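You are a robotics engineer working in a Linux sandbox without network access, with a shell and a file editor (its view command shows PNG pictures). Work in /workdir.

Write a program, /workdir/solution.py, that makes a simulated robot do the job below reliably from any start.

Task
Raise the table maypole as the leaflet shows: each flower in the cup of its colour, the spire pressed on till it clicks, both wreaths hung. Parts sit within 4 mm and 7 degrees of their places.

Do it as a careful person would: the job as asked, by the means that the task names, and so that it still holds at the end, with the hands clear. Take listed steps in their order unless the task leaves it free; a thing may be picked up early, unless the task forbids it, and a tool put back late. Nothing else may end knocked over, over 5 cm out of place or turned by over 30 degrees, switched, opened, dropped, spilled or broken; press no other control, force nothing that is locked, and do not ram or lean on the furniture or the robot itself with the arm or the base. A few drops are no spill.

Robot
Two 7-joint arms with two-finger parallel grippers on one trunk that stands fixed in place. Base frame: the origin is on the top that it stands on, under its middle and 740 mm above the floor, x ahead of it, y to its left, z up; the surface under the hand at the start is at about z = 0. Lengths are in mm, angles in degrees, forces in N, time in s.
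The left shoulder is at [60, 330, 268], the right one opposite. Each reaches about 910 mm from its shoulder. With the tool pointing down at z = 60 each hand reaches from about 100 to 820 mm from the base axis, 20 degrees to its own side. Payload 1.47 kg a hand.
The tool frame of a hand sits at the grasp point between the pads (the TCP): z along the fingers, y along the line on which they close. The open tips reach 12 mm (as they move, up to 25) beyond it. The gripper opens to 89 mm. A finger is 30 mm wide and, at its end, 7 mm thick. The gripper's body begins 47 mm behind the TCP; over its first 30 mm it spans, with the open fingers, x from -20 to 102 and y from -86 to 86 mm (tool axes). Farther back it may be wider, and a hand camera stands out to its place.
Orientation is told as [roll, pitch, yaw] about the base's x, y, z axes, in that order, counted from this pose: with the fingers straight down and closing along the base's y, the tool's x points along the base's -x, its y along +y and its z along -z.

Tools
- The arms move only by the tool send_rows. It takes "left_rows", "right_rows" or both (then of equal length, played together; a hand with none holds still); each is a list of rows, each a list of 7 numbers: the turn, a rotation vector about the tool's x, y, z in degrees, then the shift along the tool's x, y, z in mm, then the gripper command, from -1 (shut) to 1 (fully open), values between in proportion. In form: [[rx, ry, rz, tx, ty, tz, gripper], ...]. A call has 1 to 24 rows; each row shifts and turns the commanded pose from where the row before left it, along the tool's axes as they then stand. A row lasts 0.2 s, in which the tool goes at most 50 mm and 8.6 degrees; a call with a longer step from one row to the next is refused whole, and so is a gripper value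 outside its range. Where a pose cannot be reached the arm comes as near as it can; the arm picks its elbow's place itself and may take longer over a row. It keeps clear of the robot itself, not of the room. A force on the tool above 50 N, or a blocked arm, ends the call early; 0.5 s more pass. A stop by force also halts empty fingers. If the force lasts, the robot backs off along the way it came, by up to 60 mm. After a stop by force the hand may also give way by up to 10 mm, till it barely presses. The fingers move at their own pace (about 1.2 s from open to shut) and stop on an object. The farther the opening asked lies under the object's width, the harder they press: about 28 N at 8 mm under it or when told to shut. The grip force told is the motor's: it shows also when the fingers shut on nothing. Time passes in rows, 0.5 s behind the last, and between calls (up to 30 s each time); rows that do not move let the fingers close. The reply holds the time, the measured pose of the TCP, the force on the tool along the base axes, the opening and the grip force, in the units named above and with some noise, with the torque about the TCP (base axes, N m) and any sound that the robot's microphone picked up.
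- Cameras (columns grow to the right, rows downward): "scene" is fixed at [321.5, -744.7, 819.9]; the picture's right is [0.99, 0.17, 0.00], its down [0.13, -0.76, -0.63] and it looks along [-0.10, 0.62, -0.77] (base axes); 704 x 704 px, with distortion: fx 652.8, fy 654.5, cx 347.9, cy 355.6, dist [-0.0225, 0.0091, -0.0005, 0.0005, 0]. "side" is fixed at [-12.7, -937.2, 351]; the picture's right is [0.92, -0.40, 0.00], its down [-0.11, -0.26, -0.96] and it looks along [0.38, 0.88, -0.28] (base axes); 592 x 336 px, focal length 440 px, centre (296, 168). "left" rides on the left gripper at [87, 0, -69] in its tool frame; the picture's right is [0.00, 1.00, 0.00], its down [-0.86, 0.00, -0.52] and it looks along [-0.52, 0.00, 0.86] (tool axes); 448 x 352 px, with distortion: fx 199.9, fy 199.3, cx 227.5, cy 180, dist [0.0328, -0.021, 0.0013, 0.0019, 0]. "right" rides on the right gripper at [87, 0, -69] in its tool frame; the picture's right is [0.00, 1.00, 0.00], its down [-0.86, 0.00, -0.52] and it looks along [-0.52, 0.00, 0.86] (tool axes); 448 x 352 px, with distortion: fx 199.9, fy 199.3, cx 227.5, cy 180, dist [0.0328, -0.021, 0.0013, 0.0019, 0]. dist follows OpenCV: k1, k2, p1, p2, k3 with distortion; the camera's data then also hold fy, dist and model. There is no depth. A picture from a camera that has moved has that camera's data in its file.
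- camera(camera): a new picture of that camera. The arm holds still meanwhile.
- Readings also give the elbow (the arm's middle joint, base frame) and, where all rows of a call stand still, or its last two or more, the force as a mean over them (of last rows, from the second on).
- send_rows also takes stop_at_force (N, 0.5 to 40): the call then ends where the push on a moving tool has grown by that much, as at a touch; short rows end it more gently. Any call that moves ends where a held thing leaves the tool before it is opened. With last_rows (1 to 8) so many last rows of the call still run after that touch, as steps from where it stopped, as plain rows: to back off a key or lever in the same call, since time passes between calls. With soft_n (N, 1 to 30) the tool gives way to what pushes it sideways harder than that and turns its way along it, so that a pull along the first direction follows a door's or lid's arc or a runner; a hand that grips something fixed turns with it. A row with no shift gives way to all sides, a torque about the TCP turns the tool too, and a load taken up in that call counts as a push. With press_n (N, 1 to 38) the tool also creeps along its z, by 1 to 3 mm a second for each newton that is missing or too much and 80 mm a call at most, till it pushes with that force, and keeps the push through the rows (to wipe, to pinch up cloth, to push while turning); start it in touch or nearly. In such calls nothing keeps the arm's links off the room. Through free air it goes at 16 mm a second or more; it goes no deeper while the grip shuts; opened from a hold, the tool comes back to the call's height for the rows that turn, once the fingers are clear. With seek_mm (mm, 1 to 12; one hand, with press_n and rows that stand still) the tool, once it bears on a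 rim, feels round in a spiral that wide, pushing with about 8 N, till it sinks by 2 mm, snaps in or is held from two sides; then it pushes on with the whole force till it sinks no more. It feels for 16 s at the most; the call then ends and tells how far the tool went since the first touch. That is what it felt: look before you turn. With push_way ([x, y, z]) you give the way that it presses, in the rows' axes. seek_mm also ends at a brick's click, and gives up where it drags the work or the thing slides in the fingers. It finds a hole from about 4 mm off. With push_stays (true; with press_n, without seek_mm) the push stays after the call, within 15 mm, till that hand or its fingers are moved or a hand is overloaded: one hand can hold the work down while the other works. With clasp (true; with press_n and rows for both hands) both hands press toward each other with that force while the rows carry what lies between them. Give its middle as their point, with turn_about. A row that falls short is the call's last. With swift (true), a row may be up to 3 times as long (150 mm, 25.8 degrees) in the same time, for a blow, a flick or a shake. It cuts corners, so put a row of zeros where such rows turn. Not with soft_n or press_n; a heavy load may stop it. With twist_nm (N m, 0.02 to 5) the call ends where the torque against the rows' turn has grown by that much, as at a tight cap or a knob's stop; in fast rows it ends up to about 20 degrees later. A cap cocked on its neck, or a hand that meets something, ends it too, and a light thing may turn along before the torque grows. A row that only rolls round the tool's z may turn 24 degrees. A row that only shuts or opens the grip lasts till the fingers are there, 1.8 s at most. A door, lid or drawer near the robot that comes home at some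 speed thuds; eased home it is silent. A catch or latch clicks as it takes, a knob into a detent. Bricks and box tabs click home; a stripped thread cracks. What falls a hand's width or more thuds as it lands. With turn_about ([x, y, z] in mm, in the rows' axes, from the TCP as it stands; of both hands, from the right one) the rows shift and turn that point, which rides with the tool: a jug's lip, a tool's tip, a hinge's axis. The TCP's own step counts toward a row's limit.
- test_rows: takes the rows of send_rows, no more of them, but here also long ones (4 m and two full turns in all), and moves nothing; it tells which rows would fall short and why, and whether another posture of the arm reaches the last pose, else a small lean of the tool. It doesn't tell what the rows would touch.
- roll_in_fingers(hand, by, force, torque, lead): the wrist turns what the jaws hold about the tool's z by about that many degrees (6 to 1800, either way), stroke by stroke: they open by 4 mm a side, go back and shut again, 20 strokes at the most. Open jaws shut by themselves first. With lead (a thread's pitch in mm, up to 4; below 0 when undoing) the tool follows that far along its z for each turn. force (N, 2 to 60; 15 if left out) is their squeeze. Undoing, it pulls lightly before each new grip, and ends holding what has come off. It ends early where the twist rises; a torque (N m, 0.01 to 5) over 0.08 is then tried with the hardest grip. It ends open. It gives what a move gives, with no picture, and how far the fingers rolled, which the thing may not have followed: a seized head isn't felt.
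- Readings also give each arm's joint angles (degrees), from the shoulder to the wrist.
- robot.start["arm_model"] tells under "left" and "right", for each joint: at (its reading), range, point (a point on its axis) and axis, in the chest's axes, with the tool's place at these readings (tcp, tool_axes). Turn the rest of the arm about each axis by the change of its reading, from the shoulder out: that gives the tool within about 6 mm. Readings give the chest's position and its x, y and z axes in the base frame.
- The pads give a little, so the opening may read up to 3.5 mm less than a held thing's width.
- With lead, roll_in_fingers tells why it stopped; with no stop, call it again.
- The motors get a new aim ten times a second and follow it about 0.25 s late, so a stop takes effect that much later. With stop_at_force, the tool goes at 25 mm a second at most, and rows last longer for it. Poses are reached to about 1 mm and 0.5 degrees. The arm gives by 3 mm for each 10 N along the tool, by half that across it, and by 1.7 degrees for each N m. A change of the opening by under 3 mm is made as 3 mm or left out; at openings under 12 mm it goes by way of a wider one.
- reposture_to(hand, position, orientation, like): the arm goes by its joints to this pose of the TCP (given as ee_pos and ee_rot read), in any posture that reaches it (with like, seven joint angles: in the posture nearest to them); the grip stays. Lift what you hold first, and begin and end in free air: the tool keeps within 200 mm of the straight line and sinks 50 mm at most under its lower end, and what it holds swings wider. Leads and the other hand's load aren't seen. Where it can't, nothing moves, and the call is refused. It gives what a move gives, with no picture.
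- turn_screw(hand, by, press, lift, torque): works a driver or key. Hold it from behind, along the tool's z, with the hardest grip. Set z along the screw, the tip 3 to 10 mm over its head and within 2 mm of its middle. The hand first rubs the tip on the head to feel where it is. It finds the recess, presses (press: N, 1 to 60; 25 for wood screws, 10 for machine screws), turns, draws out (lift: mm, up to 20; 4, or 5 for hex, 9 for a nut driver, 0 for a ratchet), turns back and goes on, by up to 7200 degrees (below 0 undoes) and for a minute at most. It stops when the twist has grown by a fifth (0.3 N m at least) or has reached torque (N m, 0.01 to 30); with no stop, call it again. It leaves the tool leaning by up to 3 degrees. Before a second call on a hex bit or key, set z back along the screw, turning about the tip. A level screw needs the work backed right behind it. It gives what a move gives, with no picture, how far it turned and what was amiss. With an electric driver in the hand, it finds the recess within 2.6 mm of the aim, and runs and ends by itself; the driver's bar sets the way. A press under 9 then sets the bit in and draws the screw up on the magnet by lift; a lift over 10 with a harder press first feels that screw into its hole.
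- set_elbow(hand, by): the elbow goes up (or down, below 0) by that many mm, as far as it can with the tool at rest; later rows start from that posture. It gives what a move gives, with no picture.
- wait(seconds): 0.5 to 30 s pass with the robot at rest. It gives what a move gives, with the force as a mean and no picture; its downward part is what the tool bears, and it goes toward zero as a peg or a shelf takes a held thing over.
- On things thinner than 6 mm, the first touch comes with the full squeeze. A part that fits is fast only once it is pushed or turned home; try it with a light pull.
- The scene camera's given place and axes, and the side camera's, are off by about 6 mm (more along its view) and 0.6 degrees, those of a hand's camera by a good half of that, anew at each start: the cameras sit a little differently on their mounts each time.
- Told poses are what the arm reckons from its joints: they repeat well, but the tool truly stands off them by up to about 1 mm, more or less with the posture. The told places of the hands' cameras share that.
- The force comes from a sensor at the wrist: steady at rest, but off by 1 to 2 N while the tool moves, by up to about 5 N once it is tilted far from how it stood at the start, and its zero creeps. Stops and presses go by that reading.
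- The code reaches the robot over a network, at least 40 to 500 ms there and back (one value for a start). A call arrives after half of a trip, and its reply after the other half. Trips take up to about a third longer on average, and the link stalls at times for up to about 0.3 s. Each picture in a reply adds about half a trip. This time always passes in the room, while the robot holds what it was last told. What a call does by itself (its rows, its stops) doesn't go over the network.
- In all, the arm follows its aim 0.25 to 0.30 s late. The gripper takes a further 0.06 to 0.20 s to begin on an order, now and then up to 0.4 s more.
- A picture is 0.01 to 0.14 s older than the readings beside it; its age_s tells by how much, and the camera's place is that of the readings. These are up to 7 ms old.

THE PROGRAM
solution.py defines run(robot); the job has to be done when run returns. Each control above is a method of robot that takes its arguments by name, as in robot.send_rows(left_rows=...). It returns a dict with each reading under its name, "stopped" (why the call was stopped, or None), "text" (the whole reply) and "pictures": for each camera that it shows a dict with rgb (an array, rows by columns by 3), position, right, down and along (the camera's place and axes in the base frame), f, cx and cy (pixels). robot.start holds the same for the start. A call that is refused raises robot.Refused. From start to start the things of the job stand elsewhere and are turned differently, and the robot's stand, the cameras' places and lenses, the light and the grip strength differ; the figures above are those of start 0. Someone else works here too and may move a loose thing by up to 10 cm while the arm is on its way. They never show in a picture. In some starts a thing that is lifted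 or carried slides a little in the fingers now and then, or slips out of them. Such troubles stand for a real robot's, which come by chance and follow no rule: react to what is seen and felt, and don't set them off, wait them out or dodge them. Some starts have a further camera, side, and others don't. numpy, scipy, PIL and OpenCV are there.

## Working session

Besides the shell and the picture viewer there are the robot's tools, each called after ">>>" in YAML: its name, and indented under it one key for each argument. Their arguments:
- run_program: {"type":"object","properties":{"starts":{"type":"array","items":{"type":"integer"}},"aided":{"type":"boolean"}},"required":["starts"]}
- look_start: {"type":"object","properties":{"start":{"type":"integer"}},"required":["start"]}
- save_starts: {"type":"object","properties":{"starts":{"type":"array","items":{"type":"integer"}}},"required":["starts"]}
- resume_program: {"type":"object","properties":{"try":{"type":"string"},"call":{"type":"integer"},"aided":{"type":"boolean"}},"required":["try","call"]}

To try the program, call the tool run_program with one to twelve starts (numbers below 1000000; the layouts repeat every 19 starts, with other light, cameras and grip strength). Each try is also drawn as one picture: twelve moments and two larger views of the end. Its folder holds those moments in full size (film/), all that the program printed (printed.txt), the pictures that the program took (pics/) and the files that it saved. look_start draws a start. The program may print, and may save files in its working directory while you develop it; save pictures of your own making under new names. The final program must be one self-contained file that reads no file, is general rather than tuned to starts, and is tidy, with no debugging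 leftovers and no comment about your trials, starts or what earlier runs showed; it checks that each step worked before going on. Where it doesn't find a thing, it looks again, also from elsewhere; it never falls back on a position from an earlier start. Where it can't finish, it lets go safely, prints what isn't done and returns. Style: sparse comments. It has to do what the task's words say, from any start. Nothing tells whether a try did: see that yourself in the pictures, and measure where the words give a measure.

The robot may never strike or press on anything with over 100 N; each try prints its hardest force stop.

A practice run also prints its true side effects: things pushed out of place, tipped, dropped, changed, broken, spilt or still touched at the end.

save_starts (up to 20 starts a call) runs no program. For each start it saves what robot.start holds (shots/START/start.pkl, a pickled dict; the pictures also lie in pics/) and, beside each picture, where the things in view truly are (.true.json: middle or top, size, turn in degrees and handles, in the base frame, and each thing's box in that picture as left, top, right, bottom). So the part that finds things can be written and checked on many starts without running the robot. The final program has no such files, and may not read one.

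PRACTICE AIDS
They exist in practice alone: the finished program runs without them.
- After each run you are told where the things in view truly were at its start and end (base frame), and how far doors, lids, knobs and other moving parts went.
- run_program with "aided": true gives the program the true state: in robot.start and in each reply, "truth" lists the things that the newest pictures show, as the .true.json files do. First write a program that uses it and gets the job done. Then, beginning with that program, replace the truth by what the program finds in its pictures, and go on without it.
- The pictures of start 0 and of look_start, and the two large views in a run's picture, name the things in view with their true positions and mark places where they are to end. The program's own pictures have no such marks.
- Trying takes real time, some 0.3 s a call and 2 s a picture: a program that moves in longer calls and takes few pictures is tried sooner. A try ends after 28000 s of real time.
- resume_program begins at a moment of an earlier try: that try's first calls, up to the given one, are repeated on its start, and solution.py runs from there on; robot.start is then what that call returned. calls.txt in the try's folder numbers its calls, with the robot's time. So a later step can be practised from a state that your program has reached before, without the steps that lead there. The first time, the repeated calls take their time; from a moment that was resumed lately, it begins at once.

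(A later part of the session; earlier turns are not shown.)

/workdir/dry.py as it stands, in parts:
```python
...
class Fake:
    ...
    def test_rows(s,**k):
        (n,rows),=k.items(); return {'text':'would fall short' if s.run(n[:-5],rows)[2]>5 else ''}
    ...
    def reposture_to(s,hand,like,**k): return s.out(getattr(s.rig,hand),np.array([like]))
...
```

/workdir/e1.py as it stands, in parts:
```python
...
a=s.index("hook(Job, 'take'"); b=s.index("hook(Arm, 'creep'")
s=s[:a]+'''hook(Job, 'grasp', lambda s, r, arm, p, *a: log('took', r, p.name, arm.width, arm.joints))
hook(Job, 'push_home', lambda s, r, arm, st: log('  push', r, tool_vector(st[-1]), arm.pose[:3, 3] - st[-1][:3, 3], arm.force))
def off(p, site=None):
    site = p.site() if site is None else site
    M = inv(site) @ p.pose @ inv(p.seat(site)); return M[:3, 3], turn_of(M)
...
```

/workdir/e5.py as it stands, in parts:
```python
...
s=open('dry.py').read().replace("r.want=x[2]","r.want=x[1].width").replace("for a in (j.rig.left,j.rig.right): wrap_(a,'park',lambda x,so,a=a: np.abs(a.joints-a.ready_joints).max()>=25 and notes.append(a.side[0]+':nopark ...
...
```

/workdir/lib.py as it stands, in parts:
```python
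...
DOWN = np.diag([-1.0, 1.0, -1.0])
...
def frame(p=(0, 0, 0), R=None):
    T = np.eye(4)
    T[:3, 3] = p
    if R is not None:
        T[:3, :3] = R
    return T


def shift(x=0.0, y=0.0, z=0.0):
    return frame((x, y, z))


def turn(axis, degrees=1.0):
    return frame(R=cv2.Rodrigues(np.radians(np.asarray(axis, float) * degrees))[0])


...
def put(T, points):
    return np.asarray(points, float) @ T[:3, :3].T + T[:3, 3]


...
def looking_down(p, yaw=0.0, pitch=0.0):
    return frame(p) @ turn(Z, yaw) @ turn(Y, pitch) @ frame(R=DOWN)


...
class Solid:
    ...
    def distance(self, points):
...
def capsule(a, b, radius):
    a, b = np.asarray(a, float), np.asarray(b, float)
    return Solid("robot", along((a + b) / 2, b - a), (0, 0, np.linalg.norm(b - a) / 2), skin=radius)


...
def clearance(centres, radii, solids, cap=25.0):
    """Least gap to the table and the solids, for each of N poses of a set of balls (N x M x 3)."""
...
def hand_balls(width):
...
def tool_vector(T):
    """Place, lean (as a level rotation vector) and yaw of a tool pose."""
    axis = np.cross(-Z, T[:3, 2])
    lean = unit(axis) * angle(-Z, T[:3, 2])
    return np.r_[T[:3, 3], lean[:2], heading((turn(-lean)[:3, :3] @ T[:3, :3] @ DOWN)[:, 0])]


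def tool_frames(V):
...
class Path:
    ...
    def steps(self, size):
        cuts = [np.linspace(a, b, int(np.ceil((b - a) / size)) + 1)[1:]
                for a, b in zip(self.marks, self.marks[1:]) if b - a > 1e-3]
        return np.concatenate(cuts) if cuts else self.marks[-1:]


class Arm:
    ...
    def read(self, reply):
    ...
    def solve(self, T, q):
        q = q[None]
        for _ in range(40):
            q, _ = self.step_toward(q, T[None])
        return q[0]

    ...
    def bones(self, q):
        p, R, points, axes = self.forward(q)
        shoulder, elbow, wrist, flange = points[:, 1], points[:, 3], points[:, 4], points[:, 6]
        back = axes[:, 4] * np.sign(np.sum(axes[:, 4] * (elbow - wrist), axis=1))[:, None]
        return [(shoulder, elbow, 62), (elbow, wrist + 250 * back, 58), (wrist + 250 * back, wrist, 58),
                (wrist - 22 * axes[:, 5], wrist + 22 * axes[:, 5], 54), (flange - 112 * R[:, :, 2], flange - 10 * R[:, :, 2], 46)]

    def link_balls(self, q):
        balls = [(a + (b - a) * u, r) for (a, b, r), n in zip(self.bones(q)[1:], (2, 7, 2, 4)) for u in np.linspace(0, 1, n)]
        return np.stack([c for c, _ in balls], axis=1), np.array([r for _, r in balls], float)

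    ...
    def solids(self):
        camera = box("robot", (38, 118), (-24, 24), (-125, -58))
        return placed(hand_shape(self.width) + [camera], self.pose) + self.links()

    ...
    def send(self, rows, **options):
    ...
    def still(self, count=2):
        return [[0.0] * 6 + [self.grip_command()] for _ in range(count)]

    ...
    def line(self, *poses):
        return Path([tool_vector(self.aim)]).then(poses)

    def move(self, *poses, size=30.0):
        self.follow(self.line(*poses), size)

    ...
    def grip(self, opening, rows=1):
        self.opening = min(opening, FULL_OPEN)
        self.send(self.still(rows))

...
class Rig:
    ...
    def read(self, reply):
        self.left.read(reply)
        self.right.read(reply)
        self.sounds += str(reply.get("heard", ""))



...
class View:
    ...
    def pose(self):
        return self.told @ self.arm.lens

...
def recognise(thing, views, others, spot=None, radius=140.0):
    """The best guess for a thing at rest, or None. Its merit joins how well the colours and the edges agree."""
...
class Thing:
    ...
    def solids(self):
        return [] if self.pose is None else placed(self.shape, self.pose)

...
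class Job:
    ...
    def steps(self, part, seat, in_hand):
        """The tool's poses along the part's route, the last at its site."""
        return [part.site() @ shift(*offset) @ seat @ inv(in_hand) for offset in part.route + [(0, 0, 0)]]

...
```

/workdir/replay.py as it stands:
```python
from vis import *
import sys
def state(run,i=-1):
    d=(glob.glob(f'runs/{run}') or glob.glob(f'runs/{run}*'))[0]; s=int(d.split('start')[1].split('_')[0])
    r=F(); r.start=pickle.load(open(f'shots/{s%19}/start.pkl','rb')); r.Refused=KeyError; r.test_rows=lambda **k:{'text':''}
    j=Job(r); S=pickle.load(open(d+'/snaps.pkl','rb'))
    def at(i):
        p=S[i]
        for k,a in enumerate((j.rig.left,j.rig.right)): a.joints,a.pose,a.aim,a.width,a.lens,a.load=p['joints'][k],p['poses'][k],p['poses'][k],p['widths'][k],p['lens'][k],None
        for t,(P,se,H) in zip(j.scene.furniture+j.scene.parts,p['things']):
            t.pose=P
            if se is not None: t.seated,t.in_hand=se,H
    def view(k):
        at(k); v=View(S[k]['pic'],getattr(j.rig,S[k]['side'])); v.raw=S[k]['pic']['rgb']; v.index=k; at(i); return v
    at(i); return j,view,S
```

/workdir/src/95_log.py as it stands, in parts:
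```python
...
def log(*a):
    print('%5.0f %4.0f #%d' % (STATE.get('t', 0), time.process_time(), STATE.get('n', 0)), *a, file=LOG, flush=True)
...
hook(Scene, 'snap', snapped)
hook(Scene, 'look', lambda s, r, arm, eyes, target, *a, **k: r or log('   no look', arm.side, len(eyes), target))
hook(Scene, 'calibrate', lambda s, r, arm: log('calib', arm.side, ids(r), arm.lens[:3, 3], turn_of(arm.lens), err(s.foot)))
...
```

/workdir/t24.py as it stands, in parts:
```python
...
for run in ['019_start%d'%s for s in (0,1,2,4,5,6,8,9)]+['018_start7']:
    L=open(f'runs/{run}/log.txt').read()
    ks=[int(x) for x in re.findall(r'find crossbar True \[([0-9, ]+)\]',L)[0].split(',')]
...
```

```bash
cd /workdir && export OMP_NUM_THREADS=1 && cat > t28.py <<'E'
from replay import *
import re
np.set_printoptions(precision=0,suppress=True,linewidth=200)
rows=[]
for d in sorted(glob.glob('runs/0[12][09]_start*')):
    if not os.path.exists(d+'/snaps.pkl'): continue
    L=open(d+'/log.txt').read()
    j,view,S=state(d[5:],20); n=0
    for m in re.finditer(r'find ([a-z ]+) True \[([0-9, ]+)\][^\n]*\n(?:[^\n]*(?:None|reposture|find [a-z ]+ (?:True|False))[^\n]*\n)*?[^\n]*grip (left|right) \(([^\n]*)\n[^\n]*creep (\w+) \[([^\]]*)\]',L):
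        k=int(m[2].split(',')[-1])+1; a=getattr(j.rig,m[3]); q=S[k]['joints'][m[3]=='right']; T=S[k]['poses'][m[3]=='right']
        miss=np.linalg.norm([float(x) for x in m[6].split()])
        if np.hypot(T[0,3]-60,abs(T[1,3])-330)<210 and m[5]=='False':
            G=shift(z=-55)@T; q2=a.solve(G,q); pil=j.scene.stand[3:]
            c,r=a.link_balls(q2[None]); lg=[min(s.distance(c[0,i:i+1])[0] for s in pil)-r[i] for i in range(len(r))]
            up=[capsule(x[0],y[0],rr) for x,y,rr in a.bones(q2[None])[:1]]
            hb=hand_balls(40); P=put(G,hb[:,:3]); 
            g=[min((s.distance(P[sl])-hb[sl,3]).min() for s in pil) for sl in (slice(0,-3),slice(-3,None))]
            rows.append((round(miss),d[5:],m[1][:4],q2,np.array(g),np.array([min(lg[2:9]),min(lg[9:11]),min(lg[11:])]),round(clearance(c[:,6:],r[6:],up,200)[0])))
seen=set()
for r in sorted(rows,key=lambda r:-r[0]):
    key=(r[1],r[2],r[0]//8)
    if key not in seen: seen.add(key); print(*r)
E
python t28.py | head -24
```

```text
54 020_start16 pink [ 81. -14.  31. 167.   5.  65.  -8.] [ 29. 143.] [ 60.  79. 106.] 52
41 020_start17 red  [-10. -16. -23. 167.   4.  65.  12.] [ 33. 149.] [ 60.  80. 106.] 52
31 020_start17 red  [ 19.   1. -15. 156.  -7.  75.  -4.] [ 35. 146.] [113. 137. 142.] 89
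1 019_start1 mast [-64.  -1.  -4. 155.  14.  60.  11.] [101. 223.] [115. 138. 176.] 92
1 019_start2 mast [-66.  -8.  16. 162.  29.  57.  18.] [ 98. 192.] [ 83.  96. 147.] 69
1 019_start4 blue [  3. -24.  36. 167.   7.  51. -30.] [107. 215.] [ 60.  78. 134.] 53
1 019_start8 red  [-40. -42.  67. 164.  38.  64. 141.] [106.  60.] [ 74.  82. 132.] 63
1 019_start9 pink [ 30.  -3.  -9. 158.   8.  65.   6.] [ 68. 193.] [105. 128. 155.] 85
1 020_start1 mast [-46.  -2. -22. 156.  14.  60.  12.] [101. 223.] [113. 135. 174.] 90
1 020_start10 red  [ -5. -26. -10. 172.  14.  48.  37.] [103. 190.] [ 37.  51. 116.] 35
1 020_start14 red  [-32. -34.  62. 165.  24.  55. 130.] [114.  94.] [ 72.  85. 142.] 62
1 020_start14 pink [   6.  -29.  -42.  171.  -15.   53. -148.] [79. 52.] [ 43.  57. 113.] 39
1 020_start17 blue [ 22. -22.   7. 168.  10.  54.  10.] [ 94. 206.] [ 55.  72. 124.] 49
1 020_start17 pink [ 42. -48.  61. 175.  34.  59. -60.] [ 59. 164.] [22. 26. 87.] 21
1 020_start17 red  [ -4. -13.   7. 165.  -6.  67.  -6.] [ 38. 156.] [ 70.  90. 114.] 60
1 020_start17 cros [-42. -24.   9. 168.  32.  59.  33.] [ 98. 180.] [ 53.  62. 118.] 48
0 019_start0 red  [  25.  -77. -109.  154.  -43.   79. -106.] [66. 95.] [123. 132. 146.] 74
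0 019_start0 mast [-66.  -9.  16. 164.  29.  58.  17.] [ 91. 185.] [ 77.  90. 141.] 65
0 019_start1 pink [ 78. -12.  18. 166.  16.  65.   5.] [ 35. 148.] [ 65.  81. 112.] 56
0 019_start4 red  [-29. -16.  69. 161.  23.  68.  -8.] [ 49. 173.] [ 91. 106. 135.] 75
0 019_start4 pink [-10.  -9. -22. 163.  -1.  65.   5.] [ 43. 162.] [ 80. 102. 126.] 67
0 019_start4 mast [  14.  -30.  -64.  172.   -1.   47. -130.] [ 79. 106.] [ 38.  56. 114.] 34
0 019_start5 red  [ 80.  38.  20. 113. -74.  74. 149.] [ 54. 109.] [87. 70. 72.] 75
0 019_start5 pink [  85.  -65.  -79.  164.  -54.   79. -121.] [88. 53.] [ 76.  78. 122.] 62
```

```bash
cd /workdir && sed -i "s/len(eyes), target))/len(eyes), np.mean(np.atleast_2d(target), axis=0)))/" src/95_log.py; grep -v "^ \[\|refit" runs/020_start14/log.txt | grep -B16 -A8 "stopped send_rows" | cut -c1-170; for d in runs/020_*; do echo $d $(grep -c "no look" $d/log.txt) $(grep -c retrace $d/log.txt) $(grep -c TRUED $d/log.txt) $(grep -c "press 15" $d/log.txt) $(tail -1 $d/log.txt | cut -c1-12); done 2>/dev/null
```

```text
  805  177 #512    creep False [0.1 0.3 0.4]
  809  177 #514 took True mast 16.0 [-57.9 -22.9  22.4 162.3  37.7  68.8  27.7]
  816  179 #517    no look left 54 [[320.3 -62.7  60.8]
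  830  182 #524   regain [-0.2 -0.8  1. ] 0.20765464099902645
  830  183 #524   miss True [-1.4 -1.6 35. ] [-0.3  0.1 -0.5]
  844  183 #531    creep False [-0.3 -0.5 -0.8]
  849  183 #532   push True [329.8 -45.3 124.3 -49.9  23.2  65. ] [ 0.2 -0.1 -1.2] [-1.  -1.3  4.1]
  849  183 #534   miss True [ 5.8  1.7 -1.3] [ 0.4 -1.9 -0.1]
  857  184 #539 DONE mast [ 0.5  0.1 -0.2] [ 0.1 -0.4  1.3]
  857  185 #540    retrace left False
  857  186 #540    retrace right False
  866  187 #541    no look right 36 [[ 340.2 -273.4   62. ]
  866  189 #541    no look right 34 [[ 340.2 -273.4   62. ]
  866  190 #541    no look right 32 [[ 340.2 -273.4   62. ]
  866  191 #541    retrace right False
  866  192 #541    retrace left False
  882  193 #551    stopped send_rows stopped in row 11 (left hand): the arm was blocked (arm near the other arm); the commanded pose is now the measured one
  882  193 #551 TROUBLE in look the left arm was stopped: stopped in row 11 (left hand): the arm was blocked (arm near the other arm); the commanded pose is now the measu
  882  193 #551    retrace right False
  888  195 #553    retrace left True
  888  196 #553    retrace left False
  911  200 #566 REVIEW whi[-1  0  0]1 blu[0 0 0]1 yel[0 0 0]1 red[0 0 0]1 pur[0 0 1]1 ora[0 0 0]9 pin[0 0 0]1 mas[ 0  0 -1]3
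  924  201 #569    reposture left
  935  203 #578 find crossbar True [112, 113, 114] 0.70 0.93 crossbar@[ 345. -365.   44.] err[ 0.2 -0.2 -1.1] tilt 0.5/0 yaw -90/-90.0
  935  204 #582 grip right (9, 17.5, np.float64(31.5), array([ 345.5, -365.2,   77.9,   -0.1,    0.5,   90. ]), array([ 0. , -2.7, 23.6]))
runs/020_start1 0 0 0 0 1045 189 #
runs/020_start10 1 0 1 1 1195 203 #
runs/020_start11 0 0 0 0 1145 194 #
runs/020_start12 0 0 0 0 87 74 #
runs/020_start13 0 0 0 1 1071 192 #
runs/020_start14 4 7 2 1 1521 275 #
runs/020_start15 0 0 1 0 1281 210 #
runs/020_start16 1 0 0 0 2804 291 #
runs/020_start17 5 0 1 0 1538 227 #
runs/020_start2 0 0 0 0 84 10 #
runs/020_start3 0 0 1 0 1189 215 #
runs/020_start6 0 0 0 0 1064 198 #
```

```bash
cd /workdir && export OMP_NUM_THREADS=1 && cat > t29.py <<'E'
from replay import *
j,view,S=state('020_start16',66); print(S[66]['joints'][0].tolist(), tool_vector(S[66]['poses'][0]).tolist())
import resource
j,view,S=state('020_start16',20); vs=[view(k) for k in range(20)]
for t in (j.scene.leaflet,j.scene.spire,j.scene.flowers[0],j.scene.pole_board):
    t0=time.time(); recognise(t,vs,j.scene.solids(t)); print(t.name,time.time()-t0,resource.getrusage(0).ru_maxrss/1e3)
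E
python t29.py; tail -2 runs/020_start2/log.txt | cut -c1-150; tail -2 runs/020_start12/log.txt | cut -c1-150; ls runs/020_start2; cat build.py
cat > src/93_probe.py <<'E'


def run(robot):
    np.set_printoptions(precision=0, suppress=True, linewidth=200)
    out = open('log.txt', 'w'); g = Rig(robot); a = g.left
    def goto(T, q):
        rpy = Rotation.from_matrix(T[:3, :3] @ DOWN).as_euler("xyz", degrees=True)
        g.read(robot.reposture_to(hand='left', position=T[:3, 3].tolist(), orientation=rpy.tolist(), like=list(map(float, q))))
    a.grip(39.5)
    a.move(shift(z=60) @ a.aim)
    G = tool_frames(np.array([35.1, 228.6, 50, 36.5, -15.4, 67.1]))
    goto(shift(100, -30, 200) @ G, [60, -14, 31, 150, 5, 65, -8])
    a.move(shift(0, -10, 100) @ G)
    def attempt(T, size):
        p = a.line(T); rows = a.rows(p, p.steps(size))
        print('TEST', robot.test_rows(left_rows=rows)['text'][:400].replace('\n', ' | '), file=out)
        r = a.send(rows + a.still(2))
        print('SEND', r['stopped'], [l for l in r['text'].split('\n') if not l.startswith(('left_', 'right_', 'chest', 'time', 'truth'))][:3], a.pose[:3, 3] - T[:3, 3], tool_vector(a.pose), a.joints, file=out, flush=True)
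    attempt(shift(z=55) @ G, 30)
    attempt(shift(z=15) @ G, 60)
    attempt(shift(z=100) @ G, 40)
    for z in (160, 110, 70):
        for bearing, lean, yaw in ((-100, 0, 70), (-100, 40, 70), (-60, 40, 110), (-60, 0, 20)):
            d = put(turn(Z, bearing), X); R = turn(np.cross(Z, d), lean) @ looking_down((0, 0, 0), yaw)
            far, near = (frame((60, 330, z) + r * d) @ R for r in (190, 75))
            try:
                a.move(shift(z=200 - z) @ far, far)
                p = a.line(near); rows = a.rows(p, p.steps(8))
                t = robot.test_rows(left_rows=rows)['text'][:160].replace('\n', ' | ')
                r = a.send(rows + a.still(2), stop_at_force=6)
                hb = hand_balls(40); P = put(a.pose, hb[:, :3]); gap = np.hypot(P[:, 0] - 60, P[:, 1] - 330) - hb[:, 3]
                print(z, bearing, lean, yaw, 'r', round(np.hypot(*(a.pose[:2, 3] - (60, 330)))), 'gap', round(gap.min()), hb[gap.argmin()], a.joints, str(r['stopped'])[:70], '||', t, file=out, flush=True)
                a.move(far, shift(z=200 - z) @ far)
            except Trouble as e:
                print(z, bearing, lean, yaw, e, file=out, flush=True)
E
python build.py 93_probe.py
```

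```text
[83.7, -27.8, 27.5, 164.9, 6.9, 80.3, -12.6] [34.1, 228.8, 105.3, 36.70536670567468, -15.387150234608034, 67.13619950263302]
leaflet 2.063626289367676 323.98
spire 1.8883576393127441 397.404
white flower 4.207615852355957 397.404
pole board 2.0355377197265625 397.404
   54    9 #53 calib left [10, 11, 12, 13, 14] [-0.6 -0.8  5.9] [-0.  -0.1  0.1] foot@[ 290. -124.   21.] err[ 0.3 -0.3 -0.5] tilt 0.0/0 yaw -68/-68.0
   84   10 #72 calib right [15, 16, 17, 18, 19] [ -5.5   0.6 -11.6] [ 0.  -0.2  0.3] foot@[ 289. -125.   22.] err[-0.6 -0.6 -0.5] tilt 0.0/0 yaw -67/-
   87   71 #70 find white flower True [16, 17, 18, 19] 0.48 0.73 white flower@[373. 246.  33.] err[ 0.2 -0.5  0.8] tilt 0.6/0 yaw -118/2.0
   87   74 #70 find blue flower True [16, 17, 18, 19] 0.43 0.72 blue flower@[280. 204.  33.] err[-0.3 -0.8  1. ] tilt 1.8/0 yaw 29/-90.0
log.txt
pics
printed.txt
solution.py
import sys,glob
parts=sorted(glob.glob('src/[1-8]*.py'))+[f'src/{a}' for a in sys.argv[1:]]
open('solution.py','w').write(''.join(open(p).read() for p in parts).rstrip()+'\n')
```

>>> run_program:
  starts: [6]
  aided: true

```text
start 6: the program ran to its end; ended at 103 s after 49 calls; force stops 0; side effects: none; picture: runs/021_start6/film.png
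truly, at the start (base frame, mm): maypole foot middle [391.0, -67.0, 22.0], turned 172.0 degrees; white wooden flower middle [413.0, 281.0, 32.0], turned -171.0 degrees; blue wooden flower middle [321.0, 242.0, 32.0], turned 5.0 degrees; yellow wooden flower middle [416.0, 154.0, 32.0], turned -80.0 degrees; red wooden flower middle [273.0, 210.0, 32.0], turned -99.0 degrees; purple wooden flower middle [301.0, 115.0, 32.0], turned 27.0 degrees; orange wooden flower middle [466.0, 195.0, 32.0], turned 24.0 degrees; pink wooden flower middle [156.0, 142.0, 23.0], turned 155.0 degrees; maypole mast middle [286.0, -359.0, 25.0], turned 179.0 degrees; crossbar middle [355.0, -357.0, 45.0], turned -91.0 degrees; wooden wreath middle [446.0, -304.0, 37.0], turned -91.0 degrees; wooden wreath middle [444.0, -414.0, 37.0], turned -91.0 degrees; maypole spire middle [521.0, 297.0, 19.0], turned 29.0 degrees; maypole leaflet middle [662.0, -64.0, 133.0], turned -91.0 degrees; pole board middle [400.0, -358.0, 27.0], turned -91.0 degrees; flower board middle [412.0, 242.0, 12.0], turned -91.0 degrees
truly, at the end (base frame, mm): maypole foot middle [391.0, -67.0, 22.0], turned 172.0 degrees; white wooden flower middle [413.0, 281.0, 32.0], turned -171.0 degrees; blue wooden flower middle [321.0, 242.0, 32.0], turned 5.0 degrees; yellow wooden flower middle [416.0, 154.0, 32.0], turned -80.0 degrees; red wooden flower middle [273.0, 210.0, 32.0], turned -99.0 degrees; purple wooden flower middle [301.0, 115.0, 32.0], turned 27.0 degrees; orange wooden flower middle [466.0, 195.0, 32.0], turned 24.0 degrees; pink wooden flower middle [161.0, 135.0, 9.0], turned -171.0 degrees; maypole mast middle [286.0, -359.0, 25.0], turned 179.0 degrees; crossbar middle [355.0, -357.0,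 45.0], turned -91.0 degrees; wooden wreath middle [446.0, -304.0, 37.0], turned -91.0 degrees; wooden wreath middle [444.0, -414.0, 37.0], turned -91.0 degrees; maypole spire middle [521.0, 297.0, 19.0], turned 29.0 degrees; maypole leaflet middle [662.0, -64.0, 133.0], turned -91.0 degrees; flower board middle [412.0, 242.0, 12.0], turned -91.0 degrees; pole board middle [400.0, -358.0, 27.0], turned -91.0 degrees
```

```bash
cd /workdir; ls; ls runs | tail -20; cut -c1-420 runs/021_start6/log.txt | head -80
```

```text
build.py
calib.py
d1.txt
d2.txt
dd.sh
dev.py
dry.py
dry2.py
e1.py
e2.py
e3.py
e4.py
e5.py
e6.py
ed.py
kin0.py
lg.sh
lib.py
mont.py
p1.py
pics
replay.py
runs
shots
solution.py
src
start0
t1.py
t10.py
t11.py
t12.py
t13.py
t14.py
t15.py
t16.py
t17.py
t18.py
t19.py
t2.py
t20.py
t21.py
t22.py
t23.py
t24.py
t25.py
t26.py
t27.py
t28.py
t29.py
t3.py
t4.py
t5.py
t6.py
t7.py
t8.py
t9.py
tools_truth.py
v
vis.py
019_start2
019_start3
019_start4
019_start5
019_start6
019_start8
019_start9
020_start1
020_start10
020_start11
020_start12
020_start13
020_start14
020_start15
020_start16
020_start17
020_start2
020_start3
020_start6
021_start6
TEST every row is in reach
SEND None ["left joints allow a turn about the tool's z of: [20.0, -60.0]"] [0. 0. 0.] [ 36. 229. 105.  36. -15.  67.] [ 67. -35.  45. 165.  15.  82. -22.]
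TEST left hand would fall short: row 1 (row 1: the arm would meet the robot's body; short by 39.0 mm and 0.0 degrees; no clear posture reaches the last pose from here; it does with the tool turned by [-14.0, 6.0, 0.0] degrees about the base axes)
SEND None ["left hand out of reach, approached as far as the arm can: row 1 (row 1: the arm would meet the robot's body; short by 39.0 mm and 0.0 degrees)", "left joints allow a turn about the tool's z of: [20.0, -60.0]"] [ 1.  0. 38.] [ 36. 229. 104.  36. -15.  67.] [ 67. -34.  46. 165.  15.  82. -22.]
TEST every row is in reach
SEND None ["left joints allow a turn about the tool's z of: [20.0, -60.0]"] [-1. -0.  0.] [ 34. 228. 150.  37. -16.  67.] [ 69. -41.  41. 161.  13.  93. -24.]
160 -100 0 70 r 129 gap 66 [-45.   0. -90.  19.] [ 79. -90.  18. 177.  18.  93. -30.] None || left hand would fall short: row 9, 10, 11, 12, 13, 14, 15 (row 9: the arm would meet the robot's body; short by 8.0 mm and 0.0 degrees; no clear posture reaches
160 -100 40 70 the left arm fell short
160 -60 40 110 r 90 gap 63 [-14.  20.  23.   0.] [ 44. -38.  16. 162.   5.  95. -18.] None || left hand would fall short: row 14, 15 (row 14: the arm would meet the robot's body; short by 8.0 mm and 0.0 degrees; no clear posture reaches the last pose fro
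160 -60 0 20 r 138 gap 75 [   0.   24. -140.   39.] [ 62. -84.  -2. 178.  -2.  86. -97.] None || left hand would fall short: row 8, 9, 10, 11, 12, 13, 14, 15 (row 8: the arm would meet the robot's body; short by 8.0 mm and 0.0 degrees; no clear posture reac
110 -100 0 70 r 130 gap 67 [-45.   0. -90.  19.] [ 147. -116.  -52.  181.  -51.  115.   38.] None || left hand would fall short: row 9, 10, 11, 12, 13, 14, 15 (row 9: joint 2, 4 at its end (1 is at the shoulder); short by 9.0 mm and 0.0 degrees; no clear postur
110 -100 40 70 the left arm fell short
110 -60 40 110 r 90 gap 63 [-14.  20.  23.   0.] [119. -57. -64. 164. -31.  96.  29.] None || left hand would fall short: row 14, 15 (row 14: the arm would meet the robot's body; short by 7.0 mm and 0.0 degrees; no clear posture reaches the last pose fro
110 -60 0 20 r 134 gap 71 [  0.  51. -52.  13.] [ 106. -113.  -53.  181.  -52.  113.  -53.] None || left hand would fall short: row 8, 9, 10, 11, 12, 13, 14, 15 (row 8: the arm would meet the robot's body; short by 6.0 mm and 0.0 degrees; no clear posture reac
70 -100 0 70 r 160 gap 97 [-45.   0. -90.  19.] [ 147. -116.  -76.  181.  -75.  115.   39.] None || left hand would fall short: row 5, 6, 7, 8, 9, 10, 11, 12, 13, 14, 15 (row 5: joint 2, 4 at its end (1 is at the shoulder); short by 9.0 mm and 0.0 degrees; no 
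70 -100 40 70 the left arm fell short
70 -60 40 110 r 101 gap 74 [-14.  20.  23.   0.] [125. -48. -75. 165. -35.  84.  26.] None || left hand would fall short: row 13, 14, 15 (row 13: the arm would meet the robot's body; short by 8.0 mm and 0.0 degrees; no clear posture reaches the last pose
70 -60 0 20 r 160 gap 97 [  0.  51. -52.  13.] [ 107. -116.  -76.  181.  -75.  116.  -51.] None || left hand would fall short: row 5, 6, 7, 8, 9, 10, 11, 12, 13, 14, 15 (row 5: joint 2, 4 at its end (1 is at the shoulder); short by 9.0 mm and 0.0 degrees; no 
```

```bash
cd /workdir; cat src/93_probe.py; wc -l src/*.py
```

```text
def run(robot):
    np.set_printoptions(precision=0, suppress=True, linewidth=200)
    out = open('log.txt', 'w'); g = Rig(robot); a = g.left
    def goto(T, q):
        rpy = Rotation.from_matrix(T[:3, :3] @ DOWN).as_euler("xyz", degrees=True)
        g.read(robot.reposture_to(hand='left', position=T[:3, 3].tolist(), orientation=rpy.tolist(), like=list(map(float, q))))
    a.grip(39.5)
    a.move(shift(z=60) @ a.aim)
    G = tool_frames(np.array([35.1, 228.6, 50, 36.5, -15.4, 67.1]))
    goto(shift(100, -30, 200) @ G, [60, -14, 31, 150, 5, 65, -8])
    a.move(shift(0, -10, 100) @ G)
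    def attempt(T, size):
        p = a.line(T); rows = a.rows(p, p.steps(size))
        print('TEST', robot.test_rows(left_rows=rows)['text'][:400].replace('\n', ' | '), file=out)
        r = a.send(rows + a.still(2))
        print('SEND', r['stopped'], [l for l in r['text'].split('\n') if not l.startswith(('left_', 'right_', 'chest', 'time', 'truth'))][:3], a.pose[:3, 3] - T[:3, 3], tool_vector(a.pose), a.joints, file=out, flush=True)
    attempt(shift(z=55) @ G, 30)
    attempt(shift(z=15) @ G, 60)
    attempt(shift(z=100) @ G, 40)
    for z in (160, 110, 70):
        for bearing, lean, yaw in ((-100, 0, 70), (-100, 40, 70), (-60, 40, 110), (-60, 0, 20)):
            d = put(turn(Z, bearing), X); R = turn(np.cross(Z, d), lean) @ looking_down((0, 0, 0), yaw)
            far, near = (frame((60, 330, z) + r * d) @ R for r in (190, 75))
            try:
                a.move(shift(z=200 - z) @ far, far)
                p = a.line(near); rows = a.rows(p, p.steps(8))
                t = robot.test_rows(left_rows=rows)['text'][:160].replace('\n', ' | ')
                r = a.send(rows + a.still(2), stop_at_force=6)
                hb = hand_balls(40); P = put(a.pose, hb[:, :3]); gap = np.hypot(P[:, 0] - 60, P[:, 1] - 330) - hb[:, 3]
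                print(z, bearing, lean, yaw, 'r', round(np.hypot(*(a.pose[:2, 3] - (60, 330)))), 'gap', round(gap.min()), hb[gap.argmin()], a.joints, str(r['stopped'])[:70], '||', t, file=out, flush=True)
                a.move(far, shift(z=200 - z) @ far)
            except Trouble as e:
                print(z, bearing, lean, yaw, e, file=out, flush=True)
   201 src/10_geometry.py
    84 src/20_kit.py
   409 src/30_motion.py
   273 src/40_sight.py
   278 src/50_parts.py
   271 src/60_scene.py
   347 src/70_job.py
    98 src/90_mech.py
    76 src/91_wreath.py
    45 src/92_data.py
    35 src/93_probe.py
    73 src/95_log.py
    40 src/base0.py
  2230 total
```

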